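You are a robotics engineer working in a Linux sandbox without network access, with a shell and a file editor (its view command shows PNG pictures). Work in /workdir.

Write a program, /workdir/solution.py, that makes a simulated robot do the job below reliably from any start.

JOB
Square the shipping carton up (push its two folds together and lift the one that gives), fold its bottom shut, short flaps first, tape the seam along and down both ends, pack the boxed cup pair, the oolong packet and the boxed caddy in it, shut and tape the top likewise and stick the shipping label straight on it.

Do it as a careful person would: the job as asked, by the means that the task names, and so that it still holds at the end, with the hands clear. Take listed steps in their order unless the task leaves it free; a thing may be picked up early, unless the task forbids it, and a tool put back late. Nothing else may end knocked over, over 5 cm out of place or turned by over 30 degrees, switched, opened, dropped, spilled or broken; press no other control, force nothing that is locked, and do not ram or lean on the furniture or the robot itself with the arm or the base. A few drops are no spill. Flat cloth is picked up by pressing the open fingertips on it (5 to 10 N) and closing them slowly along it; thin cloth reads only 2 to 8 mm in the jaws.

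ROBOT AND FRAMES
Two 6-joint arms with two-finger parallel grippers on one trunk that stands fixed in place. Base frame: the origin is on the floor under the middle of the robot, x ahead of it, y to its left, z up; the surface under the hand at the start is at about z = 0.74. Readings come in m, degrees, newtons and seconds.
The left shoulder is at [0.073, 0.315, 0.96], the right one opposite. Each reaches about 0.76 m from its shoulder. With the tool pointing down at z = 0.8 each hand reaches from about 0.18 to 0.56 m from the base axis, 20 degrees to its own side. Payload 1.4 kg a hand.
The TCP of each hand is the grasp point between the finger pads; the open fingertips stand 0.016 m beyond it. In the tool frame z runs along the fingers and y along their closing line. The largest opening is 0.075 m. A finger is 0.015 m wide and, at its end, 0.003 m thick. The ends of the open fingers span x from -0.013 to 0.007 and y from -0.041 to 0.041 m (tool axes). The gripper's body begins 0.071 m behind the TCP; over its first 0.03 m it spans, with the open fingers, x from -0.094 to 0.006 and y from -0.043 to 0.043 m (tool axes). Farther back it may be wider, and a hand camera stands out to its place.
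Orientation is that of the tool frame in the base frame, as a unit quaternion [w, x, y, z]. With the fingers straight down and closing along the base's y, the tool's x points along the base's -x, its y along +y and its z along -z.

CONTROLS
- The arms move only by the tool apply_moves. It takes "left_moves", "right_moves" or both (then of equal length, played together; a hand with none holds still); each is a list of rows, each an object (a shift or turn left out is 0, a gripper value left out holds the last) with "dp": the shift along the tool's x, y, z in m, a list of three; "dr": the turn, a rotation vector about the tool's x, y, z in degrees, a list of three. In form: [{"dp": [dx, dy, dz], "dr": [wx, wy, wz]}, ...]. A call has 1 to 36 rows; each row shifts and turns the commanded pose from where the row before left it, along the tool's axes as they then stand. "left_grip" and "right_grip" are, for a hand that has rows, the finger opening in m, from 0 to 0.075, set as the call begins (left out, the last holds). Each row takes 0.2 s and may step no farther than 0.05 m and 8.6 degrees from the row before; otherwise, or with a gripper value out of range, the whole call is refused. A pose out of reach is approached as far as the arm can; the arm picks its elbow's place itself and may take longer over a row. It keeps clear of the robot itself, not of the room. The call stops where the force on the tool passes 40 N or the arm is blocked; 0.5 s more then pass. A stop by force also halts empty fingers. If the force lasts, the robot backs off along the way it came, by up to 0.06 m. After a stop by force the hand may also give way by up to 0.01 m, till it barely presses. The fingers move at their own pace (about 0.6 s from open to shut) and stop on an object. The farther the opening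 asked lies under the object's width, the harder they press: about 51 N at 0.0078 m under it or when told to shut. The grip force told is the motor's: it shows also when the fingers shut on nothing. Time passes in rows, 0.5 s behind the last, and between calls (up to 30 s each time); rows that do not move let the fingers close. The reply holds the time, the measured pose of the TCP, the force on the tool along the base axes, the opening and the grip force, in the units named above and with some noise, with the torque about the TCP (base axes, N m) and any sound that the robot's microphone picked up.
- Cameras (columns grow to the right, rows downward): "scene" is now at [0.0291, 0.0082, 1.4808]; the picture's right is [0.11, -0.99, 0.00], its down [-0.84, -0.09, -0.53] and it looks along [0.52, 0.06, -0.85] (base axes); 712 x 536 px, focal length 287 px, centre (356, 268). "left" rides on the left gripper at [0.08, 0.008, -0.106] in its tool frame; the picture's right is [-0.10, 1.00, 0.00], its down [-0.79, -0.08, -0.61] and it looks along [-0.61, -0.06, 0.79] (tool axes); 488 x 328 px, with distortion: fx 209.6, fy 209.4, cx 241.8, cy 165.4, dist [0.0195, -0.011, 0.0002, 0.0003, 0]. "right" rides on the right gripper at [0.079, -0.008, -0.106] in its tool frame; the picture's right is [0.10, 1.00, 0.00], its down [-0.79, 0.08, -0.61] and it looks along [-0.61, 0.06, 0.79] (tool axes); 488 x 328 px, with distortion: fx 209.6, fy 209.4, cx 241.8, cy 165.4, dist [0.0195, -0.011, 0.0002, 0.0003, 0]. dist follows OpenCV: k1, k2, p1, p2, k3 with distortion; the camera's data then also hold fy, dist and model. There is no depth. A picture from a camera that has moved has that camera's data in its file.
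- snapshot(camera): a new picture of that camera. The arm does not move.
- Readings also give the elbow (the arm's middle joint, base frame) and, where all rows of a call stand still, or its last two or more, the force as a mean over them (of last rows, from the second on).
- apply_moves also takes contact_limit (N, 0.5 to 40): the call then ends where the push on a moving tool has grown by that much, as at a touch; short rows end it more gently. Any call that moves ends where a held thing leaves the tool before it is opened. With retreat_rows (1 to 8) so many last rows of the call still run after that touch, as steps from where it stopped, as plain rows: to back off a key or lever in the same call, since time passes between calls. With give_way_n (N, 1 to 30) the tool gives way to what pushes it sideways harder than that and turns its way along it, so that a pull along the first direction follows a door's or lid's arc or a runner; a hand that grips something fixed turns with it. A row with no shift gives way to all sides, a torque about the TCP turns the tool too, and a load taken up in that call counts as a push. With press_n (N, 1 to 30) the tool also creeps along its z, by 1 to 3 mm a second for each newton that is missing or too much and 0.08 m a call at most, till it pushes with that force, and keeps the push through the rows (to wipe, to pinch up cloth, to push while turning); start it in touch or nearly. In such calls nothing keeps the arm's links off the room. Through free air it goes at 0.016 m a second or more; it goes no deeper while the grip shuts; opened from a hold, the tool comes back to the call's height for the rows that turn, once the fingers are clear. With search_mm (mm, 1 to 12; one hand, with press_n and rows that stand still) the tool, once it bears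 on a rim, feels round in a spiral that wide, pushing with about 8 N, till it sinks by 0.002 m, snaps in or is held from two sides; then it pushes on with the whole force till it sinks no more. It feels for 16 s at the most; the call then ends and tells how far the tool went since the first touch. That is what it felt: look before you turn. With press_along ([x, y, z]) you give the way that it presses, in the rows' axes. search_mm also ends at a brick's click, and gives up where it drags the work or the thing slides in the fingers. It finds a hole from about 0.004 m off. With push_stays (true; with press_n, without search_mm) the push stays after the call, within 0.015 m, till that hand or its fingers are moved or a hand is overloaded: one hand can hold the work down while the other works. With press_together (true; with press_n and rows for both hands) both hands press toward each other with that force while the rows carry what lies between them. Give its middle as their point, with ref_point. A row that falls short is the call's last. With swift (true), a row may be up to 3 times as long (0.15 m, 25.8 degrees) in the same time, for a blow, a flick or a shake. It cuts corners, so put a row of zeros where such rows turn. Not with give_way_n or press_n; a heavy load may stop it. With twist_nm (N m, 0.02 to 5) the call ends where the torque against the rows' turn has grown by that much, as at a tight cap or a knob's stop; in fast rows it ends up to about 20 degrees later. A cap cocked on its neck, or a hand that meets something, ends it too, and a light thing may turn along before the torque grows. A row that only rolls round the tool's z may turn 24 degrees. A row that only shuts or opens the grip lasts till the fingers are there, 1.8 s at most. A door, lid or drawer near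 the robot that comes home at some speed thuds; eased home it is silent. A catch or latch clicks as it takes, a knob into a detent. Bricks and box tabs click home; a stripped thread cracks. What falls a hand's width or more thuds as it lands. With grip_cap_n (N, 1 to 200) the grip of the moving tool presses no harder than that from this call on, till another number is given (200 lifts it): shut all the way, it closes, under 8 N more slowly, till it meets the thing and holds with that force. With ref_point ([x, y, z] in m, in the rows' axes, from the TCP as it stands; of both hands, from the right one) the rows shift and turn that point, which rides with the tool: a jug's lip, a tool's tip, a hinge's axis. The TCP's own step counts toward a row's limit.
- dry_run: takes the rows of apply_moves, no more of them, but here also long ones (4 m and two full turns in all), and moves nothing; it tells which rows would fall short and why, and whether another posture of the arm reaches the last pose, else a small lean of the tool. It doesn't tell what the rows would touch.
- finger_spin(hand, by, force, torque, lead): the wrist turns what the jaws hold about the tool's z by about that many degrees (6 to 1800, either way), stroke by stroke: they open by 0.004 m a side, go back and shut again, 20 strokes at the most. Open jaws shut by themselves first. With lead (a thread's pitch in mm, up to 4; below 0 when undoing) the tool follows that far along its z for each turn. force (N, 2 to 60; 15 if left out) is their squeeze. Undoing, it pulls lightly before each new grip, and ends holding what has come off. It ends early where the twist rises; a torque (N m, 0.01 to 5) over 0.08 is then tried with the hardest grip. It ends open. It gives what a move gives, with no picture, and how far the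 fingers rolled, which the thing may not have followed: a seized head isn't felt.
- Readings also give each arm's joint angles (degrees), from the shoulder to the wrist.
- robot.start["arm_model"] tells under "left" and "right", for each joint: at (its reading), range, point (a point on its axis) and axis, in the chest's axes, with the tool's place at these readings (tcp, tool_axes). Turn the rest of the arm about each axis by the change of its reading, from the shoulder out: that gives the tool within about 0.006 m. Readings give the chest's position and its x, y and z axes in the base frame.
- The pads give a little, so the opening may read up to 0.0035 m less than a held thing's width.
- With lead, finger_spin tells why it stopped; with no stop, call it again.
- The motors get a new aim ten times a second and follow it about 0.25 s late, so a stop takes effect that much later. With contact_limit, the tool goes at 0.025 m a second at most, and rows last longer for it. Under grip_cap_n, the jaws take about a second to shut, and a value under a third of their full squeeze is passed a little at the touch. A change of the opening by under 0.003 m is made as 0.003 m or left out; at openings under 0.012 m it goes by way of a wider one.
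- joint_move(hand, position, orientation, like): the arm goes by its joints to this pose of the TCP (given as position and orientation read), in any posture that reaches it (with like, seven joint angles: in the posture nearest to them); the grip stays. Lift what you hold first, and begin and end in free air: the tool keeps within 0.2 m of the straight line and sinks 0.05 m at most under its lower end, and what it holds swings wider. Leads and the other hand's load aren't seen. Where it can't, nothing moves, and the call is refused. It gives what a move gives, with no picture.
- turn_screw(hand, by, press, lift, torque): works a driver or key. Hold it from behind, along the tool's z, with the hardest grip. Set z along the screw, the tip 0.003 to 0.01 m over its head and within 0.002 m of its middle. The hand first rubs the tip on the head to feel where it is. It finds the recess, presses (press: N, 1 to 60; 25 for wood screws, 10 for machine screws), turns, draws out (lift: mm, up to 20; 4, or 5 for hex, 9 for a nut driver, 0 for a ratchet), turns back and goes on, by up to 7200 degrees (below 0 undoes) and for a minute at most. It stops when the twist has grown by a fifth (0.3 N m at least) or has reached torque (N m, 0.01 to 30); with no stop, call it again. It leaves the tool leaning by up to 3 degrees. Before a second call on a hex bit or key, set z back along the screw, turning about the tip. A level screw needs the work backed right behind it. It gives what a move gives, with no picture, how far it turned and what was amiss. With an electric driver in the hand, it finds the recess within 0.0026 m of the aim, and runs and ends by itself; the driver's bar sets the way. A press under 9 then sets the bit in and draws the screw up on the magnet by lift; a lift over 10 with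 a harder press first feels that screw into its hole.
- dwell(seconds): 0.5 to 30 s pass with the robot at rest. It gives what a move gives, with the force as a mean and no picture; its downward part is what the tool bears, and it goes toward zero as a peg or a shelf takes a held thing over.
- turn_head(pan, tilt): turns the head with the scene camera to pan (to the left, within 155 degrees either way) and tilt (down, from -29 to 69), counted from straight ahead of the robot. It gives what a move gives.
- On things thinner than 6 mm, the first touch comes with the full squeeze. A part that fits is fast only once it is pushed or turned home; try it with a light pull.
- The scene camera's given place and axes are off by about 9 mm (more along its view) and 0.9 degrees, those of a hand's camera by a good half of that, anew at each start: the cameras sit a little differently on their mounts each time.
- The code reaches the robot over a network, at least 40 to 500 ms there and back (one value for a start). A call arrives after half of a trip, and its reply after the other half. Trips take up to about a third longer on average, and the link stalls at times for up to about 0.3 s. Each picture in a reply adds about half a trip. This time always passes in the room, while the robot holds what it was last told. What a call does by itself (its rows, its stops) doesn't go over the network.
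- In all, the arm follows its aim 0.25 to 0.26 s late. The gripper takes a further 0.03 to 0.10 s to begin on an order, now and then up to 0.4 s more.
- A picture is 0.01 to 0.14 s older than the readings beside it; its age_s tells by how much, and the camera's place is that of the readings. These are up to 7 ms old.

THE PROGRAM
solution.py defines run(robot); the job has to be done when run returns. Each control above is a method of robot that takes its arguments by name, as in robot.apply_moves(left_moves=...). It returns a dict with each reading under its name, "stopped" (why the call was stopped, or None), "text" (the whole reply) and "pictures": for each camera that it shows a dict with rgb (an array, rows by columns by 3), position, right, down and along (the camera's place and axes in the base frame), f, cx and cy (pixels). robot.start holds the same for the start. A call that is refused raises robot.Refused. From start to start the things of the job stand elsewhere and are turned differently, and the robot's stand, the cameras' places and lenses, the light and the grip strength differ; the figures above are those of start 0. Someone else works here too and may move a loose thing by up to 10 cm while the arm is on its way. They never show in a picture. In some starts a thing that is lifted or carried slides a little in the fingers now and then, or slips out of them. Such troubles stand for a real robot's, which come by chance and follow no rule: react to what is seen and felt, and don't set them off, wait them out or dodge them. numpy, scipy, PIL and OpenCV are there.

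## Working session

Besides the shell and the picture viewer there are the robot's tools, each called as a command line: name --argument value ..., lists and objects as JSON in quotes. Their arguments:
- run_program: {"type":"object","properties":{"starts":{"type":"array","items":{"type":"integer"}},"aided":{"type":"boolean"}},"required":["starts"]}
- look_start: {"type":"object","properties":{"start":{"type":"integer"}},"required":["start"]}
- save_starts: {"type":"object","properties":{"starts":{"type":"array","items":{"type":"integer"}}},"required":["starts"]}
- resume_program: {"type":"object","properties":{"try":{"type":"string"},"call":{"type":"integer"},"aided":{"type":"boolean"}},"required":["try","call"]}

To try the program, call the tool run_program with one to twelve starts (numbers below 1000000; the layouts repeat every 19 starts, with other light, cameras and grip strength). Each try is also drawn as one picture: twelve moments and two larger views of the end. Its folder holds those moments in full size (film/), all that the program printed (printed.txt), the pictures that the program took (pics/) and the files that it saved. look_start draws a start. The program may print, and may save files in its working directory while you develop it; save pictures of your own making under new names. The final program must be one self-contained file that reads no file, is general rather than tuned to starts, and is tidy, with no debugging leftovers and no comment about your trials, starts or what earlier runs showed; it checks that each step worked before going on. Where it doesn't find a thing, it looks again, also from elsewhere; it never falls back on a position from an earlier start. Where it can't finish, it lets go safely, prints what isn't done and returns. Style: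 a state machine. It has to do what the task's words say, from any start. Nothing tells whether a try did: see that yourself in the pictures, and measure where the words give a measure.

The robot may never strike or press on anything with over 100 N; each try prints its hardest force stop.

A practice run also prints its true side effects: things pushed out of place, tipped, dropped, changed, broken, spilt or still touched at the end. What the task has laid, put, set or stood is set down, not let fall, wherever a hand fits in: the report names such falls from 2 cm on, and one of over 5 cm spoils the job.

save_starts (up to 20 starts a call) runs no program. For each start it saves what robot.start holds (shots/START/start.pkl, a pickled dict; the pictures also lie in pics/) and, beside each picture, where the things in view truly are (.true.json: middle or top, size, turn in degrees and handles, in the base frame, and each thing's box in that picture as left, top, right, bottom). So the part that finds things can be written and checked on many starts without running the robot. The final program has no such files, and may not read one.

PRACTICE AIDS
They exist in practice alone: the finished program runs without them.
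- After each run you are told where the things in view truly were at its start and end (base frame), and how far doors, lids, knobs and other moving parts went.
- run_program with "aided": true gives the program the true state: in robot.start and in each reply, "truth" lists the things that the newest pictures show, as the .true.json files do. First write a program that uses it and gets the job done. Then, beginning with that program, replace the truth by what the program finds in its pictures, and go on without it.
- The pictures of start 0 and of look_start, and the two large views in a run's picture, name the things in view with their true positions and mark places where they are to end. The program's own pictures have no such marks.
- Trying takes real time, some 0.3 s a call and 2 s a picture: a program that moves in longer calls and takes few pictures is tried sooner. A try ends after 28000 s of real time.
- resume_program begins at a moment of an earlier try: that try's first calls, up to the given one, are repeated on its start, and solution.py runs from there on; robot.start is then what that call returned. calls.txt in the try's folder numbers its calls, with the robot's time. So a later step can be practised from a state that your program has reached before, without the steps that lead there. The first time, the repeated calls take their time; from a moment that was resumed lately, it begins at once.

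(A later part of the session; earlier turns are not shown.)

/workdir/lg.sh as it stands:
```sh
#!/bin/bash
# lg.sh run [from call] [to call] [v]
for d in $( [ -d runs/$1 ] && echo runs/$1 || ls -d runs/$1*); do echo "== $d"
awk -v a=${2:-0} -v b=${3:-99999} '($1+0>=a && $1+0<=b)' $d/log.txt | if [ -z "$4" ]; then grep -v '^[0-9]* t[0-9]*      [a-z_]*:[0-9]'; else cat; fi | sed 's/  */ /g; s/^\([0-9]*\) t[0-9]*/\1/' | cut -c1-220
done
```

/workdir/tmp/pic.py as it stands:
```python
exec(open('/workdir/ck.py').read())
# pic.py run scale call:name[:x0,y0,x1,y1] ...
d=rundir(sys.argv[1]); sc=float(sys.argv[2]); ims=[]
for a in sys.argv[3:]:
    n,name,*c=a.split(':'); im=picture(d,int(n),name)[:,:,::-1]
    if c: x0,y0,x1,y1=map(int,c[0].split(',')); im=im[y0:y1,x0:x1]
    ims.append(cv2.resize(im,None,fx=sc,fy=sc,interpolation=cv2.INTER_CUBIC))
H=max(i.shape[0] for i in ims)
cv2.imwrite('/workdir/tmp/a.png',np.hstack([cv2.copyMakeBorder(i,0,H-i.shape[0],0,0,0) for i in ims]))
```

```bash
cd /workdir && cat src/p4* src/p5*
```

```text
# ---------------------------------------------------------------- things and how they are found

# hue, its tolerance, and the saturations at which a pixel begins to count and counts fully
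TINTS = {'card': (55, 30, .06, .24), 'tape': (58, 14, .4, .52), 'gun': (42, 26, .36, .54), 'red': (24, 18, .3, .5),
         'blue': (-110, 35, .12, .32), 'green': (160, 55, .06, .22), 'yellow': (78, 12, .2, .48)}
BLEED = .001                                   # a colour ends so far inside a thing's outline


def ramp(x, low, high):
    return np.clip((x - low) / (high - low), 0, 1)


def tinted(view, tint):
    """How much each pixel of a view has a colour, from 0 to 1."""
    if tint not in view.tints:
        r, g, b = colour = (view.rgb / view.white).transpose(2, 0, 1)
        value, warmth = colour.max(0), (r + g) / 2 - b
        saturation = np.hypot(r - g, warmth) / (value + .05)
        if tint in TINTS:
            hue, tolerance, low, high = TINTS[tint]
            off = abs(wrap(np.degrees(np.arctan2(warmth, r - g)) - hue))
            image = ramp(off, tolerance + 4, tolerance - 4) * ramp(saturation, low, high)
        else:
            image = (ramp(value, .72, .45) * ramp(saturation, .4, .3) if tint == 'dark' else
                     ramp(value, .5, .85) * ramp(saturation, .2, .1))
        view.tints[tint] = image.astype(np.float32)
    return view.tints[tint]


OCTANTS = np.array(list(itertools.product((False, True), repeat=3)))


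def cuboid(low, high):
    return np.where(OCTANTS, high, low)


def drum(x, y, radius, low, high):
    return vec(*[(x + radius * cos(a), y + radius * sin(a), z) for a in range(0, 360, 20) for z in (low, high)])


class Thing:
    """Convex solids of one colour, with a pose and perhaps some angles that give their shape."""

    def __init__(self, name, tint, pose, parts=(), shape=()):
        self.name, self.tint, self.pose, self.fixed_parts, self.shape = name, tint, pose, parts, vec(*shape)

    def parts(self):
        return self.fixed_parts

    def solids(self):
        return [self.pose[0] + part @ self.pose[1].T for part in self.parts()]

    def boxes(self):
        return [box(self.pose, part.min(0), part.max(0)) for part in self.parts()]

    def dots(self):
        """Points spread over it, as balls of no size in its own frame."""
        grids = [middle + vec(*itertools.product(*[np.linspace(-h, h, 1 + math.ceil(h / .02)) if h > .003 else (0,)
                                                   for h in half])) @ axes.T for middle, axes, half in self.at(BASE).boxes()]
        return np.pad(np.vstack(grids), ((0, 0), (0, 1)))

    def at(self, pose, shape=None):
        other = copy.copy(self)
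        other.pose, other.shape = pose, self.shape if shape is None else vec(*shape)
        return other

    def varied(self, x):
        return self.at(nudged(self.pose, x), self.shape + x[6:])

    @property
    def yaw(self):
        return wrap(heading(self.pose[1][:, 1]) - 90)

    def play(self):
        """How far each angle of its shape may be off."""
        return ()

    def variants(self):
        """The shapes that it may have if a step has gone wrong."""
        return [self]

    def on_table(self, shift, turn):
        """The spread (mm and degrees) of a thing that can only slide and turn on the table."""
        up = np.round(abs(self.pose[1][2]))
        return np.r_[shift * (1 - up), turn * up, self.play()]


def outline(view, solids, blocked):
    """Points on the visible outline: weights of the solids' corners, and outward directions in the picture."""
    points = np.vstack(solids)
    pixels, near = view.pixels(points).astype(np.float32), view.depth(points) < .03
    mixes, normals, first, unit_rows = [], [], 0, np.eye(len(points))
    for solid in solids:
        hull = first + cv2.convexHull(pixels[first:first + len(solid)], returnPoints=False)[:, 0]
        first += len(solid)
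        for i, j in zip(hull, np.roll(hull, -1)):
            along = pixels[j] - pixels[i]
            length = np.linalg.norm(along)
            if length > 2 and not near[i] and not near[j]:
                n = int(min(30, 1 + length / 4))
                t = (np.arange(n)[:, None] + .5) / n
                mixes.append((1 - t) * unit_rows[i] + t * unit_rows[j])
                normals += [(along[1] / length, -along[0] / length)] * n
    if not mixes:
        return np.zeros((0, len(points))), np.zeros((0, 2))
    mixes, normals = np.vstack(mixes), np.array(normals)
    at = view.pixels(mixes @ points)
    keep = ((at > 4) & (at < vec(*blocked.shape[::-1]) - 5)).all(1)
    keep &= view.sample((view.cover(solids) | blocked).astype(np.float32), at + 3 * normals) < .1
    keep &= view.sample(blocked.astype(np.float32), at - 3 * normals) < .1
    return mixes[keep], normals[keep]


def edges(view, tint, at, normals, reach, blocked):
    """How far along each normal the colour ends (pixels), and whether it does."""
    n = int(np.clip(reach.max(), 2, 40))
    offsets = np.arange(-n - 4, n + 5)
    lines = at[:, None] + offsets[:, None] * normals[:, None]
    level, gone = view.sample(tinted(view, tint), lines), view.sample(blocked.astype(np.float32), lines)
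    fall = ndimage.correlate1d(level, vec(.2, .4, .4, 0, -.4, -.4, -.2))
    fall[ndimage.maximum_filter1d(gone, 7) > .1] = 0
    worth = (fall * (1 - .4 * (offsets / np.maximum(reach, 2)[:, None]) ** 2))[:, 4:-4]
    rows, k = np.arange(len(at)), worth.argmax(1) + 4
    a, b, c = fall[rows, k - 1], fall[rows, k], fall[rows, k + 1]
    return offsets[k] + np.clip((a - c) / np.minimum(2 * (a - 2 * b + c), -1e-6), -.7, .7), worth.max(1) > .3


def fit(thing, views, spread, others=(), reach=.02):
    """Move a thing, within a spread, so that its outline meets the edges of its colour in the views.

    The result tells in .seen how many points of its outline are in view, and in .match what share of them fit.
    """
    free = np.flatnonzero(spread)
    basis, x = np.diag(spread)[free], np.zeros(len(free))
    hidden = [view.hidden | view.cover([s for other in others for s in other.solids()]) for view in views]
    for limit in np.geomspace(reach, .004, 7):
        now = thing.varied(x @ basis)
        solids = now.solids()
        points = np.vstack(solids)
        slopes = np.array([np.vstack(thing.varied((x + d) @ basis).solids()) - points for d in .01 * np.eye(len(x))])
        J, r, seen, met = [np.zeros((0, len(x)))], [np.zeros(0)], 0, 0
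        for view, blocked in zip(views, hidden):
            mixes, normals = outline(view, solids, blocked)
            if len(mixes) < 6:
                continue
            places = mixes @ points
            at, scale = view.pixels(places), view.focal[0] / view.depth(places)
            off, found = edges(view, thing.tint, at - BLEED * scale[:, None] * normals, normals, limit * scale, blocked)
            noise = (.5 + .001 * scale) * math.sqrt(1 + len(at) / 25)
            J.append((((view.pixels(places + mixes @ slopes) - at) * normals).sum(2).T / .01 / noise[:, None])[found])
            r.append(np.c_[off / noise, np.maximum(1, .4 * limit * scale) / noise][found].ravel())
            seen, met = seen + len(at), met + (found & (abs(off) < 1 + .002 * scale)).sum()
        J, (r, bound), step = np.vstack(J), np.concatenate(r).reshape(-1, 2).T, np.zeros(len(x))
        for _ in range(4):
            weighted = J.T / (1 + ((r - J @ step) / bound) ** 2)
            step = np.linalg.solve(weighted @ J + np.eye(len(x)), weighted @ r - x)
        x += step
    now = thing.varied(x @ basis)
    now.seen, now.match = seen, met / max(seen, 1)
    return now


def fit_held(thing, views, others):
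    """Fit a thing, given in the frame of the tool that holds it, which may have slid in the fingers."""
    best = None
    for x, z in ((0, 0), (0, 18), (-16, 0), (16, 0), (0, 32)):
        found = fit(thing.varied(vec(x, 0, z, 0, 0, 0)), views, vec(5, 2, 5, 2, 5, 2), others, .012)
        if found.match > .9 and found.seen >= 20:
            return found
        best = best or found
    return best


def overlap(thing, view, others=()):
    """What share of a thing's visible pixels have its colour, and what share of it is visible."""
    whole = view.cover(thing.solids())
    visible = whole & ~view.hidden & ~view.cover([s for other in others for s in other.solids()])
    return tinted(view, thing.tint)[visible].sum() / max(visible.sum(), 1), visible.sum() / max(whole.sum(), 1)


CELL, MAP_CORNER, MAP_SIZE = .005, vec(-.2, -1), (240, 400)
GRID = np.dstack(np.indices(MAP_SIZE)) * CELL + MAP_CORNER


def top_view(view, image, height=TABLE):
    """A picture as a map of the level plane at some height."""
    return view.sample(image.astype(np.float32), view.pixels(np.dstack([GRID, np.full(MAP_SIZE, height)])))


def patches(view, tint, height, least, others=()):
    """Patches of a colour within reach, as rectangles at a height: (middle, length, width, heading of the length)."""
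    mask = (tinted(view, tint) > .5) & ~view.hidden & ~view.cover([s for other in others for s in other.solids()])
    labels, _ = ndimage.label(ndimage.binary_opening(ndimage.binary_fill_holes(ndimage.binary_closing(mask)), np.ones((3, 3))))
    for k, window in enumerate(ndimage.find_objects(labels), 1):
        pixels = np.argwhere(labels[window] == k)[:, ::-1] + (window[1].start, window[0].start)
        points = view.at_height(pixels, height)
        if len(pixels) * (view.depth(points).mean() / view.focal[0]) ** 2 > least:
            middle, (a, b), angle = cv2.minAreaRect(points[:, :2].astype(np.float32))
            if math.hypot(*middle) < 1:
                yield vec(*middle, height), max(a, b), min(a, b), angle if a > b else angle + 90


class Carton(Thing):
    """Four walls around the z axis, whose bottom flaps are at +z.

    Its shape: the angle between the walls, then how far each flap is bent in, at the bottom and at the top,
    in the order left, right (short ones), +x, -x (long ones).
    """
    U, V, WALL, FLAP, BOARD = .1, .07, .048, .072, .0035
    FLAT = 25                                  # below this angle it counts as flat

    def __init__(self, pose):
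        super().__init__('carton', 'card', pose, shape=[2] + [0] * 8)
        self.taped = 0                         # how many of its two seams are taped

    def play(self):
        return vec(1 if self.taped else 6, *[6 * (self.taped <= end) for end in (0, 1) for _ in range(4)]) * (not self.flat)

    def sheared(self, shape):
        """As it is squared up, the middle of a lying carton rises."""
        return self.at(raised(self.pose, round(abs(self.pose[1][2, 0])) * self.V * (sin(shape[0]) - sin(self.shape[0]))), shape)

    def varied(self, x):
        shape = self.shape + x[6:]
        return self.at(nudged(self.pose, x)).sheared(shape if self.flat else np.r_[max(shape[0], self.FLAT), shape[1:]])

    def variants(self):
        if abs(self.pose[1][2, 2]) < .5:
            angles = () if self.taped else (2, 22, 36, 50, 68, 88)
            return [self.sheared(np.r_[angle, self.shape[1:] * (self.shape[1:] > 15)]) for angle in angles] or [self]
        end = int(self.pose[1][2, 2] < 0)
        folds = ((0, 0, 0, 0), (45, 45, 0, 0), (45, 45, 0, 45), (45, 45, 45, 0), (88, 88, 52, 52), (90, 90, 90, 90))
        return [self.folded(end, *bends) for bends in folds] if self.taped <= end else [self]

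    def folded(self, end, *bends):
        """The carton with the flaps of its bottom (0) or top (1) bent so."""
        return self.at(self.pose, np.r_[self.shape[:1 + 4 * end], bends, self.shape[5 + 4 * end:]])

    def panels(self):
        """The frames of the walls and then the flaps (x outward, y along the hinge, z from it), and their half widths."""
        side = vec(sin(self.shape[0]), -cos(self.shape[0]), 0)
        walls = []
        for middle, along, half in (((0, self.U, 0), -side, self.V), ((0, -self.U, 0), side, self.V),
                                    (self.V * side, (0, 1, 0), self.U), (-self.V * side, (0, -1, 0), self.U)):
            R = Rz(heading(along) - 90)
            walls.append(((middle + R[:, 0] * self.BOARD / 2, R), half))
        return walls + [(on(F, (vec(0, 0, end * (self.WALL - self.BOARD * (half == self.V))), Rx(90 - 90 * end) @ Ry(-bend))),
                         half - .0015) for end, bends in zip((1, -1), self.shape[1:].reshape(2, 4))
                        for (F, half), bend in zip(walls, bends)]

    def extents(self):
        t = self.BOARD / 2
        return [(F, (-t, -half, -self.WALL * (k < 4)), (t, half, self.WALL if k < 4 else self.FLAP))
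                for k, (F, half) in enumerate(self.panels())]

    def parts(self):
        plates = [F[0] + cuboid(low, high) @ F[1].T for F, low, high in self.extents()]
        return [np.vstack(plates[:4])] + plates[4:]

    def boxes(self):
        return [box(on(self.pose, F), low, high) for F, low, high in self.extents()]

    def near_side(self, view):
        """The walls and flaps that stand between a camera and the inside."""
        eye = on(inverse(self.pose), view.pose)[0]
        return Thing(self.name, self.tint, self.pose, [F[0] + cuboid(low, high) @ F[1].T for F, low, high in self.extents()
                                                       if (eye - F[0]) @ F[1][:, 0] > 0])

    @property
    def turns(self):
        """The quarter turns by which it has been rolled."""
        return round(heading(self.pose[1][2, ::2]) / 90) % 4

    @property
    def flat(self):
        return self.shape[0] < self.FLAT

    @property
    def limp(self):
        """Whether it is an open tube, which shears under the lightest push."""
        return not self.flat and self.shape[1:3].max() < 45


def find_carton(view, others):
    guesses = [Carton((middle, Rz(wrap(angle + 90, 180)) @ Ry(-90)))
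               for middle, _, _, angle in patches(view, 'card', TABLE + .006, .04, others)]
    return best_of(guesses, [view], others)


def best_of(guesses, views, others, need=.55):
    """The guess that fits some views best, or None."""
    found = [fit(guess, views, guess.on_table(20, 15), others) for guess in guesses]
    scores = [thing.match * (thing.seen > 12) * min(1, overlap(thing, views[-1], others)[0] / .6) for thing in found]
    return found[np.argmax(scores)] if max(scores, default=0) > need else None


GOODS = {'boxed cup pair': ('blue', (.104, .054, .038)), 'oolong packet': ('green', (.088, .05, .034)),
         'boxed caddy': ('yellow', (.054, .054, .04))}
POSTURES = [0, 1, 2], [0, 2, 1], [1, 2, 0]     # the edges along x, y and z of a good that lies flat, on its side, on its end


class Good(Thing):
    def __init__(self, name, foot, yaw, posture=POSTURES[0]):
        self.posture, self.half = posture, vec(*GOODS[name][1])[posture] / 2
        super().__init__(name, GOODS[name][0], frame(*foot[:2], yaw, foot[2] + self.half[2]), [cuboid(-self.half, self.half)])

    @property
    def toppled(self):
        return self.posture[2] != 2

    @property
    def grip_turns(self):
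        """The headings of the hand, against its own, at which it fits between the fingers."""
        return range(0, 360, 90 if self.half[0] == self.half[1] else 180)

    def tipping(self):
        """The toppled good laid flat, and in that one's frame its own pose when it is tipped beyond its balance."""
        flat, (_, thin, high) = Good(self.name, np.zeros(3), 0), self.half
        edge = on(frame(0, 0, 90 * self.posture[0]), (vec(0, -high, -thin), Rx(-50)))
        return flat, shifted(edge, edge[1] @ (0, -thin, high))

    def variants(self):
        foot = self.pose[0] - (0, 0, self.half[2])
        return [Good(self.name, foot, self.yaw + turn, posture) for posture in POSTURES for turn in (0, 90)]


def find_good(name, view, others, floor=TABLE):
    """Looks for a good, which is taken to lie flat unless the view shows otherwise."""
    tint, (length, width, height) = GOODS[name]
    places = [((*middle[:2], floor), angle) for middle, extent, _, angle
              in patches(view, tint, floor + height / 2, .3 * length * width, others) if extent < 2 * length + .02]
    for postures, need in ((POSTURES[:1], .8), (POSTURES[1:], .85), (POSTURES[:1], .55)):
        guesses = [Good(name, foot, angle + turn, posture) for foot, angle in places for posture in postures
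                   for turn in (0, -30, 30, 90)]
        if found := best_of(guesses, [view], others, need):
            return found
    return None


class Gun(Thing):
    """The tape gun.  Its frame is at the roller, with x away from the handle and z along the roller."""
    HEIGHT = .029
    ROLL, HANDLE = drum(-.104, .0595, .053, -.0255, .0255), cuboid((-.294, .023, -.0155), (-.165, .043, .0155))

    def __init__(self, pose):
        super().__init__('tape gun', 'gun', pose, [self.ROLL, self.HANDLE])

    def boxes(self):
        roll = [box(on(self.pose, frame(-.104, .0595, a)), (-.046, -.027, -.026), (.046, .027, .026)) for a in (0, 60, 120)]
        return roll + [super().boxes()[1], box(self.pose, (-.165, -.008, -.029), (.012, .03, .026)),
                       box(self.pose, (-.21, 0, -.029), (-.1, .08, -.024))]


def find_gun(view, others):
    guesses = []
    for roll, across, _, _ in patches(view, 'red', TABLE + 2 * Gun.HEIGHT, .002, others):
        for handle, length, _, _ in patches(view, 'red', TABLE + .04, .001, others):
            if across < .1 and .06 < length < .16 and .08 < np.linalg.norm(roll - handle) < .18:
                R = Rz(heading(roll - handle) - heading(Gun.ROLL.mean(0) - Gun.HANDLE.mean(0)))
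                guesses.append(Gun((vec(*(roll - R @ Gun.ROLL.mean(0))[:2], TABLE + Gun.HEIGHT), R)))
    return best_of(guesses, [view], others)


def tape_marks(views, F, rows):
    """For each visible row across a seam, whether it shows tape: more orange than the card, or else glossy.

    F has its y along the seam and its z out of the face.
    """
    across, marks = vec(-.058, -.052, -.046, -.008, 0, .008, .046, .052, .058), np.full(len(rows), np.nan)
    points = F[0] + vec(*[[(x, y, 0) for x in across] for y in rows]) @ F[1].T
    for view in views:
        if unit(view.pose[0] - F[0]) @ F[1][:, 2] > .2:
            pixels = view.pixels(points)
            r, g, _ = np.log(view.sample((view.rgb / view.white).astype(np.float32), pixels) + .01).transpose(2, 0, 1)
            orange, bright = (np.median(x[:, 3:6], 1) - np.maximum(np.median(x[:, :3], 1), np.median(x[:, 6:], 1))
                              for x in (r - g, r))
            seen = ((pixels > 2) & (pixels < vec(*view.hidden.shape[::-1]) - 3)).all((1, 2))
            seen &= view.sample(view.hidden.astype(np.float32), pixels).max(1) < .1
            marks[seen] = np.fmax(marks, np.maximum(orange / .06, bright / .12))[seen]
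    return marks[~np.isnan(marks)] > 1


# The feeder's frame is at the middle of the label that it offers, with x away from the label's free end.
LABEL_HEIGHT = .075
FEEDER, LABEL = cuboid((-.017, -.06, -LABEL_HEIGHT), (.092, .06, 0)), cuboid((-.05, -.031, 0), (.05, .031, .0003))


def find_feeder(view, others):
    """Looks for a white label on a dark top."""
    dark = top_view(view, tinted(view, 'dark') * ~view.hidden, TABLE + LABEL_HEIGHT)
    white = top_view(view, tinted(view, 'white') * ~view.hidden, TABLE + LABEL_HEIGHT)
    best = -1, None
    for yaw in range(-60, 61, 10):
        x, y = np.tensordot(Rz(yaw)[:2, :2].T, np.mgrid[-22:23, -22:23] * CELL, 1)
        label = (abs(x) < .045) & (abs(y) < .027)
        top = (x > -.02) & (x < .088) & (abs(y) < .056) & ((x > .055) | (abs(y) > .035))
        score = np.minimum(cv2.filter2D(dark, -1, top / top.sum()), cv2.filter2D(white, -1, label / label.sum()) + .15)
        if score.max() > best[0]:
            place = MAP_CORNER + CELL * vec(*np.unravel_index(score.argmax(), score.shape))
            best = score.max(), frame(*place, yaw, TABLE + LABEL_HEIGHT)
    return best_of([Thing('label feeder', 'dark', best[1], [FEEDER])], [view], others, .3) if best[0] > .75 else None


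def label_on(feeder):
    return Thing('label', 'white', feeder.pose, [LABEL])


def find_near(variants, views, others, need=.45):
    """Looks for a thing that may have been moved along the table, and may have one of several shapes."""
    view = views[0]
    worth = (2 * tinted(view, variants[0].tint) - 1) * ~view.hidden * ~view.cover([s for other in others for s in other.solids()])
    guesses, shifts = [], np.arange(-.125, .13, .025)
    for variant in variants:
        place, R = variant.pose
        solids = [s - place for s in variant.solids()]
        moves = [(place + (x, y, 0), Rz(turn)) for x in shifts for y in shifts for turn in (-40, -20, 0, 20, 40)]
        moves.sort(key=lambda m: -worth[view.cover([m[0] + s @ m[1].T for s in solids])].sum())
        guesses += [variant.at((p, turn @ R)) for p, turn in moves[:3]]
    return best_of(guesses, views, others, need)

# ---------------------------------------------------------------- the map of the bench

CLUTTER_TOP = TABLE + .075


def cells(points):
    return tuple(np.clip(np.round((points[..., :2] - MAP_CORNER) / CELL).astype(int), 0, np.subtract(MAP_SIZE, 1)).T)


def boards(points):
    """Boxes round the upright boards (the leaflets) among points."""
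    points = points[(points[:, 2] > CLUTTER_TOP + .015) & (points[:, 2] < 1.1)]
    _, groups = connected_components(np.linalg.norm(points[:, None, :2] - points[:, :2], axis=2) < .07)
    for group in (points[groups == k] for k in np.flatnonzero(np.bincount(groups) >= 10)):
        for limit in (.03, .012, .006):
            middle = group.mean(0)
            normal = np.linalg.svd(group - middle, full_matrices=False)[2][2]
            group = group[abs((group - middle) @ normal) <= max(limit, np.median(abs((group - middle) @ normal)))]
        normal *= np.sign(normal[:2] @ middle[:2])
        R = Rz(heading(normal)) @ Ry(-math.degrees(math.asin(normal[2])))
        if R[2, 2] > .8:
            along, up = (group - middle) @ R[:, 1], (vec(TABLE, 1.04) - middle[2]) / R[2, 2]
            yield box((middle, R), (-.003, along.min() - .02, up[0]), (.05, along.max() + .02, up[1]))


class Bench:
    """The table, what stands fast on it, and the things of the job."""

    def __init__(self, eyes, views, points):
        self.things, scene = {}, views[0]
        for name in ('tape gun', *GOODS, 'carton', 'label feeder'):
            found = (self.search(name, view) for view in views)
            self.things[name] = next(filter(None, found), None)
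            if self.things[name] is None:
                raise Setback(f'the {name} is nowhere to be seen')
        F = self.levelling(views)
        eyes.reframe(F, views)
        for name, thing in self.things.items():
            self.things[name] = fit(thing, views, thing.on_table(20, 15), self.others(name), .015)
        back = frame(*self.things['label feeder'].pose[0][:2], self.find_table(scene), TABLE)
        self.fixed = [box(back, (.1, -2, -1), (.3, 2, 1)), *boards(F[0] + points @ F[1].T)]
        self.find_clutter(scene)
        self.fixed.append(self.further_leaflet(back))

    def others(self, *names):
        """The things that may hide the named ones."""
        return [thing for name, thing in self.things.items()
                if thing and name not in names and not (name == 'carton' and thing.flat)]

    def search(self, name, view):
        others = self.others(name)
        if name in GOODS:
            return find_good(name, view, others)
        return {'carton': find_carton, 'tape gun': find_gun, 'label feeder': find_feeder}[name](view, others)

    def levelling(self, views):
        """The change of frame that puts the things' feet on a level table."""
        rows, errors = [], []
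        for name, thing in self.things.items():
            found = fit(thing, views, np.r_[20, 20, 20, thing.on_table(0, 15)[3:]], self.others(name))
            x, y, z = np.vstack(found.solids()).mean(0)
            weight = found.match * (.3 if name == 'label feeder' else 1)
            rows.append(weight * vec(1, y, .45 - x))
            errors.append(weight * (thing.pose[0][2] - found.pose[0][2]))
        rows = np.array(rows)
        lift, *turn = np.linalg.solve(rows.T @ rows + np.diag((.002, .002, .002)), rows.T @ errors)
        R, pivot = rotmat(np.degrees((*turn, 0))), vec(.45, 0, TABLE)
        return pivot + (0, 0, lift) - R @ pivot, R

    def find_table(self, scene):
        """Map how far inside the white table's edge each cell lies, up to the feeder.  Gives the table's heading."""
        place, R = self.things['label feeder'].pose
        white = (top_view(scene, tinted(scene, 'white') * ~scene.hidden) > .5) & ((GRID - place[:2]) @ R[:2, 0] < 0)
        white = ndimage.binary_opening(white, iterations=2)
        covered = top_view(scene, scene.cover([s for thing in self.things.values() for s in thing.solids()])) > .5
        labels, _ = ndimage.label(white | ndimage.binary_dilation(covered, iterations=6))
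        hull = cv2.convexHull(np.argwhere(white & (labels == labels[cells(self.things['carton'].pose[0])]))[:, ::-1].astype(np.int32))
        table = cv2.fillConvexPoly(np.zeros(MAP_SIZE, np.uint8), hull, 1)
        self.inside = (ndimage.distance_transform_edt(table) - ndimage.distance_transform_edt(1 - table)) * CELL
        slopes = np.dstack(np.gradient(ndimage.gaussian_filter(self.inside, 8))) / CELL
        return heading(slopes[(abs(self.inside) < .05) & (slopes @ R[:2, 0] > .98)].sum(0) + R[:2, 0])

    def find_clutter(self, scene):
        """How far each cell of the map lies from things that are no part of the job, on the table or beside it."""
        grey = (scene.rgb / scene.white).mean(2).astype(np.float32)
        rough = cv2.morphologyEx(cv2.GaussianBlur(grey, (0, 0), .8), cv2.MORPH_GRADIENT, np.ones((3, 3))) > .13
        bare = (tinted(scene, 'white') > .6) | (grey > .5) & (tinted(scene, 'card') > .5)
        known = scene.cover([corners(b) for b in self.room().boxes[1:] + [PLATE]])
        strange, unseen = (top_view(scene, image & ~ndimage.binary_dilation(known, iterations=6)) > .5
                           for image in (rough | ~bare, scene.hidden))
        slope = np.abs(np.gradient(self.inside))
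        beside = slope[1] > .5 * slope[0]
        clutter = (strange | unseen) & ((self.inside > .015) | beside & (self.inside < -.025)) | unseen & beside
        clutter = ndimage.binary_opening(ndimage.binary_closing(clutter, iterations=2), iterations=1)
        labels, _ = ndimage.label(clutter)
        clutter &= np.bincount(labels.ravel())[labels] * CELL ** 2 > .0008
        self.free = ndimage.distance_transform_edt(~clutter) * CELL

    def further_leaflet(self, back):
        """The cameras see little of the wall to the left of the carton's own leaflet, so another is assumed to lean there."""
        ends = [((corners(board) - back[0]) @ back[1][:, 1]).max() for board in self.fixed[1:]
                if np.linalg.norm(board[0] - self.things['carton'].pose[0]) < .45]
        return box(on(back, (vec(-.03, 0, 0), Ry(16))), (0, min(ends, default=-.07) + .15, 0), (.05, 2, .31))

    def clutter_distance(self, points):
        return np.hypot(self.free[cells(points)], np.maximum(points[:, 2] - CLUTTER_TOP, 0))

    def room(self, *without):
        """All obstacles but the table, without some things."""
        things = [thing for name, thing in self.things.items() if thing and name not in without]
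        return Room(self.fixed + [b for thing in things for b in thing.boxes()], self.clutter_distance)
```

```bash
cd /workdir && awk '$1>=760 && $1<=802' runs/099_start89/log.txt | grep ">>" | sed 's/  */ /g' | cut -c1-120; echo; for s in 89 90 91 92 93 94 95 96 97 98 99 100; do grep -E "tape_seam:256[0-9]" runs/099_start$s/log.txt | awk '{ if ($0 ~ />>/) { if ($0 ~ /snap/) printf("SNAP ")} else { n=split($3,a,/[:\/]/); match($0,/r\[[^]]*\] e\[[^]]*\]/); s=substr($0,RSTART,RLENGTH); sub(/r\[[^]]*\] /,"",s); if (a[2]==2561 || a[2]==2565) printf("%s:%s ", substr(a[2],3), s); if (a[2]==2568) printf("\n") } }' ; done
```

```text
801 t1386 >> put:1925/tape_seam stopped in row 5 (right hand): the force on the tool passed its limit at 44 N (the readi

61:e[2 -1 3] 65:e[1 -1 9] SNAP 65:e[0 -0 10] 
61:e[0 -4 7] 65:e[-1 -2 11] 65:e[-1 2 19] 65:e[1 3 24] 65:e[1 4 27] 
61:e[2 -1 -2] 65:e[-0 -1 2] SNAP 65:e[-3 -0 2] 
SNAP 61:e[2 -2 -1] 65:e[2 -0 1] SNAP 65:e[-1 -1 2] 
61:e[2 -2 -0] 65:e[1 -2 6] SNAP 65:e[-0 -1 5] 
SNAP 61:e[3 -2 -3] SNAP 65:e[2 -1 1] 
61:e[4 -1 1] 65:e[3 -1 7] SNAP 65:e[2 -0 7] 
SNAP 61:e[2 -3 -5] 65:e[3 -3 3] SNAP 65:e[2 -0 4] 
61:e[1 -2 0] 65:e[0 -1 4] SNAP 65:e[-2 0 4] 
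SNAP 61:e[3 -3 -2] SNAP 65:e[2 -2 4] 
61:e[3 -3 1] 65:e[2 -4 10] SNAP 65:e[1 -2 10] 
SNAP 61:e[4 -5 -2] 65:e[4 -3 6] SNAP 65:e[1 -2 5] 
61:e[2 0 -1] 65:e[2 -2 5] SNAP 65:e[1 -1 5] 
61:e[-3 -2 -3] 65:e[-2 -2 2] SNAP 65:e[-3 -1 2] 
SNAP 61:e[-0 -1 -3] SNAP 65:e[0 -1 1] 
61:e[-0 -3 2] 65:e[0 -2 7] SNAP 65:e[-1 -1 6] 
SNAP 61:e[2 -3 -3] 65:e[2 1 4] SNAP 65:e[-0 1 4] 
61:e[1 -0 -0] 65:e[2 2 5] SNAP 65:e[-0 2 5] 
SNAP 61:e[2 -2 1] 65:e[1 -1 3] SNAP 65:e[-2 -1 3] 
61:e[2 -1 3] 65:e[2 -3 9] SNAP 65:e[1 -1 9] 
61:e[3 -3 -4] SNAP 65:e[1 -2 3] 
61:e[3 -2 -1] 65:e[1 -2 1] SNAP 65:e[-1 -2 -0] 
SNAP 61:e[2 -4 2] 65:e[1 -3 3] SNAP 65:e[-1 -2 4] 
```

```bash
cd /workdir && ./lg.sh 099_start95 805 860 v | cut -c1-190 | sed 's/tape_seam/ts/g; s/\/tape_top//' | head -40; ls runs/099_start95/ runs/099_start95/film
```

```text
== runs/099_start95
805 close_in:2038/slide l[393 221 824] e[1 1 0] [0 -0 0] F[-2 1 -0] w0 r[425 -1 820] e[-3 -3 -3] [-0 0 -0] F[-2 -2 0] w0
806 slide:2066/prepare l[393 220 824] e[1 0 1] [-0 -0 0] F[-4 4 0] w0 r[425 4 822] e[-2 2 -1] [0 0 -0] F[-2 -6 0] w0
807 slide:2069/prepare l[377 164 825] e[0 -1 1] [-0 -0 -1] F[2 4 -1] w0 r[448 -41 821] e[-4 2 -1] [0 1 -1] F[-2 -5 0] w0
808 slide:2069/prepare l[365 108 825] e[2 1 1] [0 -0 -1] F[-5 6 0] w0 r[472 -80 821] e[-5 3 -1] [0 1 -0] F[-2 -4 1] w0
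809 slide:2069/prepare l[355 45 826] e[4 0 2] [0 -1 -0] F[-5 6 0] w0 r[496 -119 820] e[-3 0 -1] [-0 1 -0] F[1 -2 1] w0
810 slide:2069/prepare l[346 -17 826] e[4 2 1] [0 -1 -0] F[-6 5 -0] w0 r[515 -151 819] e[-4 1 -1] [-0 1 -0] F[-0 -3 0] w0
811 slide:2074/prepare l[345 -19 827] e[7 3 2] [0 -1 1] F[-1 2 -1] w0 r[516 -152 819] e[-7 2 -1] [-0 1 0] F[-1 -1 0] w0
812 slide:2075/prepare l[344 -17 825] e[1 2 1] [0 0 -0] F[-3 2 -0] w0 r[519 -154 816] e[0 -2 -4] [-0 0 -0] F[4 -0 0] w0
813 slide:2076/prepare l[322 -5 880] e[4 -3 5] [-0 -1 -0] F[1 -0 -2] w0 r[543 -172 872] e[-1 -2 1] [-0 -0 0] F[-5 2 -1] w0
814 prepare:2082/ts l[192 397 983] e[0 -3 2] [0 -0 0] F[1 1 1] w0 r[204 -397 979] e[-5 5 1] [1 1 0] F[1 -1 1] w0
814 CHECK tape_top 3 prepare:2082/ts
815 look_round:1845/prepare 
816 see look_round:1848/prepare m0.98 n171 moved [0 1 0] carton at [435 -79 790] 54 [90 90 84 87 85 79 79 51 51] | err [-2 0 0] yaw -0.2 true [90 ? ? ? ? ? ? 52 ?] tilt 90
816 READY taping [435 -79 0] 54 ease 1.1
817 approach:1853/take r[327 -251 814] e[-2 1 -4] [-0 1 -0] F[-0 -0 0] w50
819 see approach:1855/take m0.84 n166 moved [-3 1 0] tape gun at [433 -419 769] -48 | err [-2 2 0] [-2 2 0] yaw 0 tilt 0
820 approach:1861/take r[323 -251 817] e[-3 -1 -1] [-0 0 -0] F[1 0 -1] w50
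821 approach:1862/take r[326 -250 819] e[-1 1 1] [0 0 -0] F[0 -1 -1] w50
822 take:1901/ts r[324 -251 760] e[-3 -1 -3] [-0 0 -0] F[0 0 1] w50
823 take:1903/ts r[331 -248 767] e[4 2 4] [0 -1 0] F[0 1 -1] w50
824 take:1904/ts r[329 -250 767] e[2 1 4] [-0 -0 0] F[0 -2 1] w22
825 take:1908/ts r[331 -249 796] e[4 2 3] [-0 -0 1] F[1 -1 -6] w22
827 hold take:1909/ts m0.65 n121 w22 [-2 2 3] [-0 1 1] tape gun at [440 -416 799] -47 | err [-2 0 3] [-2 0 4] yaw 1 tilt 0
828 >> ts:2536 stopped in row 20 (right hand): the held thing left the tool; the commanded pose is now the measured one
828 SETBACK tape_top what the right hand held has slipped out
829 attempt:2201/back_off l[189 395 984] e[-1 -1 1] [0 -0 -0] F[1 -0 1] w0 r[498 -178 987] e[-0 1 1] [0 -0 0] F[0 0 0] w0
830 attempt:2201/back_off l[190 397 1039] e[3 2 -3] [-0 0 -0] F[-1 -2 -2] w0
831 attempt:2201/back_off r[498 -179 984] e[-1 0 -2] [0 0 -0] F[-0 0 2] w0
832 attempt:2201/back_off r[487 -191 1037] e[-0 -1 -2] [-0 0 0] F[0 1 -1] w0
835 prepare:2082/ts l[191 401 982] e[-0 0 1] [0 -0 -0] F[1 1 2] w0 r[209 -400 980] e[-0 1 2] [-0 -0 0] F[1 -1 0] w0
835 CHECK tape_top 3 prepare:2082/ts
836 look_round:1845/prepare 
837 see look_round:1848/prepare m0.92 n146 moved [-6 9 0] carton at [429 -70 790] 57 [90 90 84 87 85 77 78 51 51] | err [-3 -0 0] yaw -0.7 true [90 ? ? ? ? ? ? 52 ?] tilt 90
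838 found tape gun at [483 -267 769] -107
838 SETBACK tape_top there is no room to take the tape gun
839 attempt:2201/back_off 
840 attempt:2201/back_off l[190 400 1037] e[1 1 -4] [-0 1 -0] F[-2 0 -1] w0
841 attempt:2201/back_off 
842 attempt:2201/back_off r[206 -399 1035] e[0 1 -3] [1 1 -0] F[-1 1 -1] w0
runs/099_start95/:
calls.txt
ck_0055.z
ck_0058.z
ck_0138.z
ck_0155.z
ck_0159.z
ck_0219.z
ck_0264.z
ck_0320.z
ck_0339.z
ck_0360.z
ck_0442.z
ck_0461.z
ck_0484.z
ck_0528.z
ck_0544.z
ck_0568.z
ck_0585.z
ck_0610.z
ck_0636.z
ck_0652.z
ck_0677.z
ck_0701.z
ck_0726.z
ck_0743.z
ck_0795.z
ck_0814.z
ck_0835.z
ck_0843.z
ck_0851.z
ck_0859.z
film
film.png
fit_0057_caddy.z
fit_0057_carton.z
fit_0057_gun.z
fit_0057_packet.z
fit_0057_pair.z
fit_0060_caddy.z
fit_0060_carton.z
fit_0060_gun.z
fit_0060_packet.z
fit_0060_pair.z
fit_0063_gun.z
fit_0071_gun.z
fit_0074_gun.z
fit_0081_gun.z
fit_0084_pair.z
fit_0092_pair.z
fit_0095_pair.z
fit_0102_pair.z
fit_0105_packet.z
fit_0113_packet.z
fit_0116_packet.z
fit_0123_packet.z
fit_0127_carton.z
fit_0140_caddy.z
fit_0140_carton.z
fit_0140_gun.z
fit_0140_packet.z
fit_0140_pair.z
fit_0143_packet.z
fit_0157_carton.z
fit_0157_gun.z
fit_0157_pair.z
fit_0158_caddy.z
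fit_0161_caddy.z
fit_0161_carton.z
fit_0161_gun.z
fit_0161_packet.z
fit_0161_pair.z
fit_0164_packet.z
fit_0172_packet.z
fit_0175_packet.z
fit_0182_packet.z
fit_0187_carton.z
fit_0218_carton.z
fit_0221_caddy.z
fit_0221_carton.z
fit_0221_gun.z
fit_0221_packet.z
fit_0221_pair.z
fit_0224_packet.z
fit_0232_packet.z
fit_0235_packet.z
fit_0242_packet.z
fit_0246_carton.z
fit_0263_carton.z
fit_0266_caddy.z
fit_0266_carton.z
fit_0266_gun.z
fit_0266_packet.z
fit_0266_pair.z
fit_0270_carton.z
fit_0291_carton.z
fit_0301_carton.z
fit_0319_carton.z
fit_0322_caddy.z
fit_0322_carton.z
fit_0322_gun.z
fit_0322_packet.z
fit_0322_pair.z
fit_0326_carton.z
fit_0341_caddy.z
fit_0341_carton.z
fit_0341_gun.z
fit_0341_packet.z
fit_0341_pair.z
fit_0344_gun.z
fit_0352_gun.z
fit_0362_carton.z
fit_0363_caddy.z
fit_0363_packet.z
fit_0363_pair.z
fit_0366_gun.z
fit_0374_gun.z
fit_0378_carton.z
fit_0385_carton.z
fit_0388_gun.z
fit_0425_gun.z
fit_0432_gun.z
fit_0436_carton.z
fit_0436_tape.z
fit_0440_carton.z
fit_0440_tape.z
fit_0444_caddy.z
fit_0444_carton.z
fit_0444_gun.z
fit_0444_packet.z
fit_0444_pair.z
fit_0448_carton.z
fit_0463_caddy.z
fit_0463_carton.z
fit_0463_gun.z
fit_0463_packet.z
fit_0463_pair.z
fit_0467_carton.z
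fit_0483_carton.z
fit_0486_caddy.z
fit_0486_carton.z
fit_0486_gun.z
fit_0486_packet.z
fit_0486_pair.z
fit_0489_packet.z
fit_0497_packet.z
fit_0500_packet.z
fit_0507_packet.z
fit_0511_carton.z
fit_0527_carton.z
fit_0530_caddy.z
fit_0530_carton.z
fit_0530_gun.z
fit_0530_packet.z
fit_0530_pair.z
fit_0534_carton.z
fit_0546_caddy.z
fit_0546_carton.z
fit_0546_gun.z
fit_0546_packet.z
fit_0546_pair.z
fit_0549_pair.z
fit_0557_pair.z
fit_0560_pair.z
fit_0567_pair.z
fit_0570_caddy.z
fit_0570_carton.z
fit_0570_gun.z
fit_0570_packet.z
fit_0570_pair.z
fit_0574_carton.z
fit_0587_caddy.z
fit_0587_carton.z
fit_0587_gun.z
fit_0587_packet.z
fit_0587_pair.z
fit_0590_pair.z
fit_0598_pair.z
fit_0607_carton.z
fit_0612_carton.z
fit_0612_gun.z
fit_0613_caddy.z
fit_0613_packet.z
fit_0616_pair.z
fit_0624_pair.z
fit_0627_pair.z
fit_0629_carton.z
fit_0638_caddy.z
fit_0638_carton.z
fit_0638_gun.z
fit_0638_packet.z
fit_0642_carton.z
fit_0654_caddy.z
fit_0654_carton.z
fit_0654_gun.z
fit_0654_packet.z
fit_0657_packet.z
fit_0665_packet.z
fit_0668_packet.z
fit_0670_carton.z
fit_0679_caddy.z
fit_0679_carton.z
fit_0679_gun.z
fit_0682_caddy.z
fit_0690_caddy.z
fit_0693_caddy.z
fit_0700_caddy.z
fit_0703_caddy.z
fit_0703_carton.z
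fit_0703_gun.z
fit_0706_caddy.z
fit_0714_caddy.z
fit_0717_caddy.z
fit_0719_carton.z
fit_0728_carton.z
fit_0728_gun.z
fit_0732_carton.z
fit_0745_carton.z
fit_0745_gun.z
fit_0749_carton.z
fit_0767_carton.z
fit_0777_carton.z
fit_0794_carton.z
fit_0797_carton.z
fit_0797_gun.z
fit_0801_carton.z
fit_0816_carton.z
fit_0816_gun.z
fit_0819_gun.z
fit_0827_gun.z
fit_0837_carton.z
fit_0846_gun.z
fit_0854_gun.z
fit_0862_gun.z
log.txt
pics
printed.txt
solution.py

runs/099_start95/film:
00_0s.png
01_679s.png
02_1000s.png
03_1129s.png
04_1248s.png
05_1300s.png
06_1341s.png
07_1449s.png
08_1548s.png
09_1581s.png
10_1596s.png
11_1611s.png
```

```bash
cd /workdir && python3 tmp/pic.py 099_start95 1.6 836:scene:250,100,700,450 && cp tmp/a.png tmp/b.png && python3 - <<'EOF'
import cv2,numpy as np
a=cv2.imread('/workdir/tmp/b.png'); b=cv2.imread('/workdir/runs/099_start95/film/11_1611s.png'); print(b.shape)
b=cv2.resize(b,None,fx=a.shape[0]/b.shape[0],fy=a.shape[0]/b.shape[0])
cv2.imwrite('/workdir/tmp/a.png',np.hstack([a,b]))
EOF
```

```text
Traceback (most recent call last):
  File "/workdir/tmp/pic.py", line 5, in <module>
    n,name,*c=a.split(':'); im=picture(d,int(n),name)[:,:,::-1]
                               ~~~~~~~^^^^^^^^^^^^^^^
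  File "<string>", line 14, in picture
ValueError: 836 is not in list
```

View /workdir/tmp/a.png

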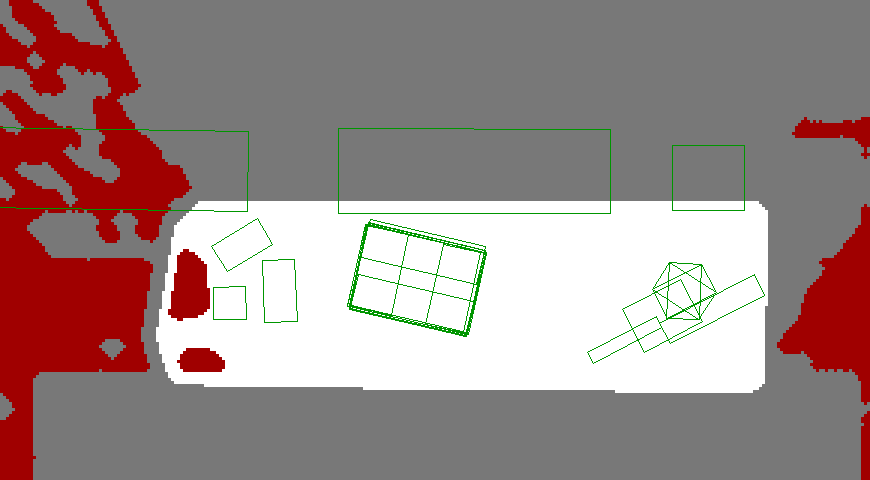

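```bash
cd /workdir && python3 tmp/pic.py 099_start95 1.6 837:scene:250,100,700,450 && cp tmp/a.png tmp/b.png && python3 - <<'EOF'
import cv2,numpy as np
a=cv2.imread('/workdir/tmp/b.png'); b=cv2.imread('/workdir/runs/099_start95/film/11_1611s.png'); print(b.shape)
b=cv2.resize(b,None,fx=a.shape[0]/b.shape[0],fy=a.shape[0]/b.shape[0])
cv2.imwrite('/workdir/tmp/a.png',np.hstack([a,b]))
EOF
```

```text
(400, 640, 3)
```

View /workdir/tmp/a.png

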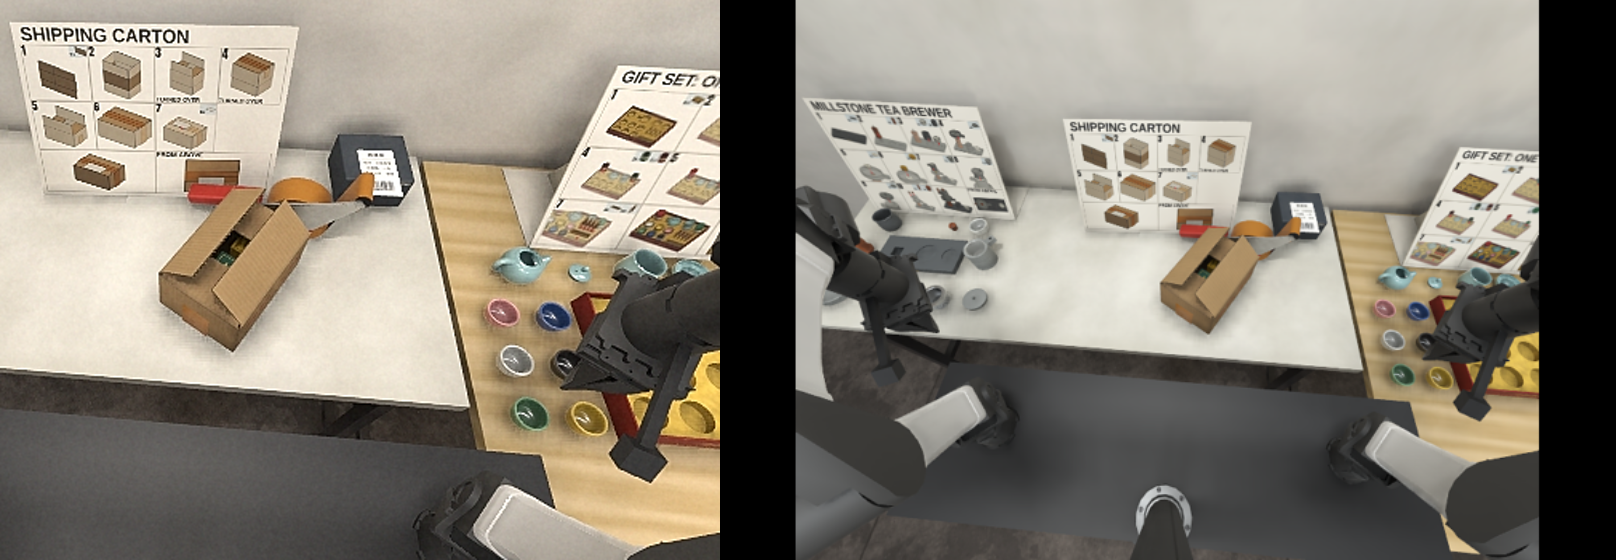

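```bash
cd /workdir && ls -d runs/0[6-9]*_start* | wc -l; for d in runs/0[5-9]*_start*; do [ -f $d/log.txt ] && head -1 $d/log.txt | grep -q "^[0-9] \|^[0-9][0-9] " && { n=$(grep -c "hold take" $d/log.txt); s=$(grep -E ">>.*held thing left" $d/log.txt | grep -v fold_flaps | sed 's/.*>> //; s/:[0-9]*//; s/ stopped in row /#/; s/ hand.*//; s/ (/ /' | tr '\n' ';'); m=$(grep -c "SETBACK.*not in the hand" $d/log.txt); echo "$(basename $d) takes=$n notinhand=$m $s"; }; done | grep -v "notinhand=0 $" | cut -c1-200; echo; for d in runs/0[5-9]*_start*; do [ -f $d/log.txt ] && head -1 $d/log.txt | grep -q "^[0-9] \|^[0-9][0-9] " && echo $d; done | wc -l
```

```text
119
067_start1 takes=9 notinhand=1 
071_start0 takes=14 notinhand=2 put/carry#9 left;pack_good/pack#19 left;
071_start3 takes=10 notinhand=1 take/carry#4 left;
071_start9 takes=15 notinhand=1 put/carry#1 left;
078_start19 takes=14 notinhand=0 put/carry#9 left;
084_start40 takes=15 notinhand=0 take/carry#4 left;
084_start44 takes=14 notinhand=1 
084_start51 takes=11 notinhand=0 put/carry#5 right;
084_start54 takes=9 notinhand=0 take/carry#4 left;take/carry#4 left;
085_start58 takes=14 notinhand=0 take/carry#4 left;take/pack_good#4 left;attempt/back_off#1 left;take/pack_good#4 left;pack_good/pack#1 left;
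085_start66 takes=11 notinhand=0 pack_good/pack#34 left;
085_start69 takes=23 notinhand=0 take/carry#4 left;put/carry#10 left;
092_start84 takes=15 notinhand=0 take/carry#4 left;
092_start85 takes=15 notinhand=0 put/carry#7 left;put/carry#8 left;
099_start92 takes=17 notinhand=0 put/carry#1 left;put/carry#11 left;pack_good/pack#5 left;
099_start95 takes=15 notinhand=1 tape_seam/tape_bottom#1 right;pack_good/pack#1 left;tape_seam/tape_top#20 right;
099_start96 takes=12 notinhand=0 take/carry#4 right;
099_start98 takes=15 notinhand=0 take/carry#4 left;pack_good/pack#6 left;

85
```

```bash
cd /workdir && ./lg.sh 099_start96 485 560 | cut -c1-170; ./lg.sh 099_start96 506 524 v | cut -c1-150 | grep -E "drag:"
```

```text
== runs/099_start96
485 see look_round:1848/prepare m0.99 n154 moved [-0 -0 0] carton at [403 82 790] -9 [90 90 84 89 88 0 12 0 -0] | err [-2 -2 0] yaw 0.1 true [90 ? ? ? ? 1 ? 1 ?] tilt 90
485 READY packing [403 82 0] -9 ease 0.7
488 see approach:1855/take m1.00 n119 moved [-1 -0 0] boxed cup pair at [376 338 759] 149 | err [-1 -1 0] yaw 0 tilt 0
496 hold take:1909/pack_good m1.00 n85 w54 [-1 -1 1] [0 -1 -1] boxed cup pair at [370 339 790] 148 | err [-3 -1 1] yaw -1 tilt 1
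499 hold pack_good:2656/pack m0.99 n81 w54 [2 1 -2] [-1 1 -1] boxed cup pair at [404 114 945] 79 | err [-2 -2 -1] yaw -2 tilt 9
501 see pack_good:2657/pack m0.96 n253 moved [1 3 0] carton at [404 85 790] -9 [90 90 84 89 88 1 10 1 -0] | err [-1 0 0] yaw -0.1 true [90 90 90 90 90 1 -0 1 0] tilt 90
507 overlap boxed cup pair 0.71 0.85
508 CHECK pack 3 prepare:2082/pack
510 see look_round:1848/prepare m1.00 n159 moved [-1 -3 0] carton at [403 82 790] -9 [90 90 84 89 88 0 7 0 -0] | err [-3 -2 0] yaw 0.1 true [? ? ? ? ? 1 ? 1 ?] tilt 90
510 READY packing [403 82 0] -9 ease 0.3
513 see approach:1855/drag m0.57 n105 moved [-2 1 0] oolong packet at [344 488 757] 162 | err [2 8 -12] yaw 12 tilt 16
521 CHECK pack 3 drag:1992/move_aside
523 see look_round:1848/drag m1.00 n158 moved [-0 -0 0] carton at [403 82 790] -9 [90 90 84 89 88 -0 6 -0 -0] | err [-2 -2 0] yaw 0.0 true [90 ? ? ? ? 1 ? 1 ?] tilt 90
523 MISS look_round:1848/drag m0.15 n33 moved [0 0 0] oolong packet at [425 407 757] 162 | err [-27 -3 -12] yaw 11 tilt 16
524 found oolong packet at [459 415 757] 162 | err [6 6 -12] yaw 11 tilt 16
527 see approach:1855/drag m0.70 n105 moved [-2 -6 0] oolong packet at [457 409 757] 155 | err [4 -1 -12] yaw 4 tilt 16
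535 CHECK pack 3 drag:1992/move_aside
537 see look_round:1848/drag m1.00 n158 moved [0 0 0] carton at [403 82 790] -9 [90 90 84 89 88 0 5 -0 -0] | err [-2 -2 0] yaw 0.0 true [90 ? ? ? ? 1 ? 1 ?] tilt 90
537 see look_round:1848/drag m0.47 n30 moved [-6 11 0] oolong packet at [453 386 757] 146 | err [5 5 -9] yaw 14 tilt 25
537 carry oolong packet to [340 360 757] 90
540 see approach:1855/take m0.45 n116 moved [-8 -8 0] oolong packet at [445 378 757] 134 | err [-3 -4 -9] yaw 2 tilt 25
548 hold take:1909/carry m0.98 n85 w51 [-2 -1 -2] [1 3 -0] oolong packet at [440 378 783] 134 | err [-3 -2 0] yaw -1 tilt 11
551 hold put:1921/carry m1.00 n69 w51 [1 1 -1] [1 2 -1] oolong packet at [341 356 790] 89 | err [-3 -4 -1] yaw -1 tilt 12
558 see put:1931/carry m0.98 n108 moved [3 -2 0] oolong packet at [343 358 757] 89 | err [-1 -3 0] yaw 0 tilt 0
559 CHECK pack 3 prepare:2082/pack
516 drag:1986/move_aside l[339 479 802] e[0 1 17] [-0 -0 -1] F[-7 -5 24] w0
517 drag:1987/move_aside l[338 479 799] e[-0 0 15] [-0 0 -1] F[-7 -5 28] w0
518 drag:1988/move_aside l[341 477 799] e[2 -1 15] [-0 -0 -1] F[-10 -3 28] w0
519 drag:1989/move_aside l[448 403 801] e[25 9 16] [2 -6 1] F[-4 4 10] w0
520 drag:1990/move_aside l[424 393 824] e[1 -1 -0] [-0 -0 0] F[-0 0 -2] w0
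521 drag:1992/move_aside l[192 403 984] e[-0 0 2] [0 -1 -0] F[1 0 1] w0
521 CHECK pack 3 drag:1992/move_aside
```

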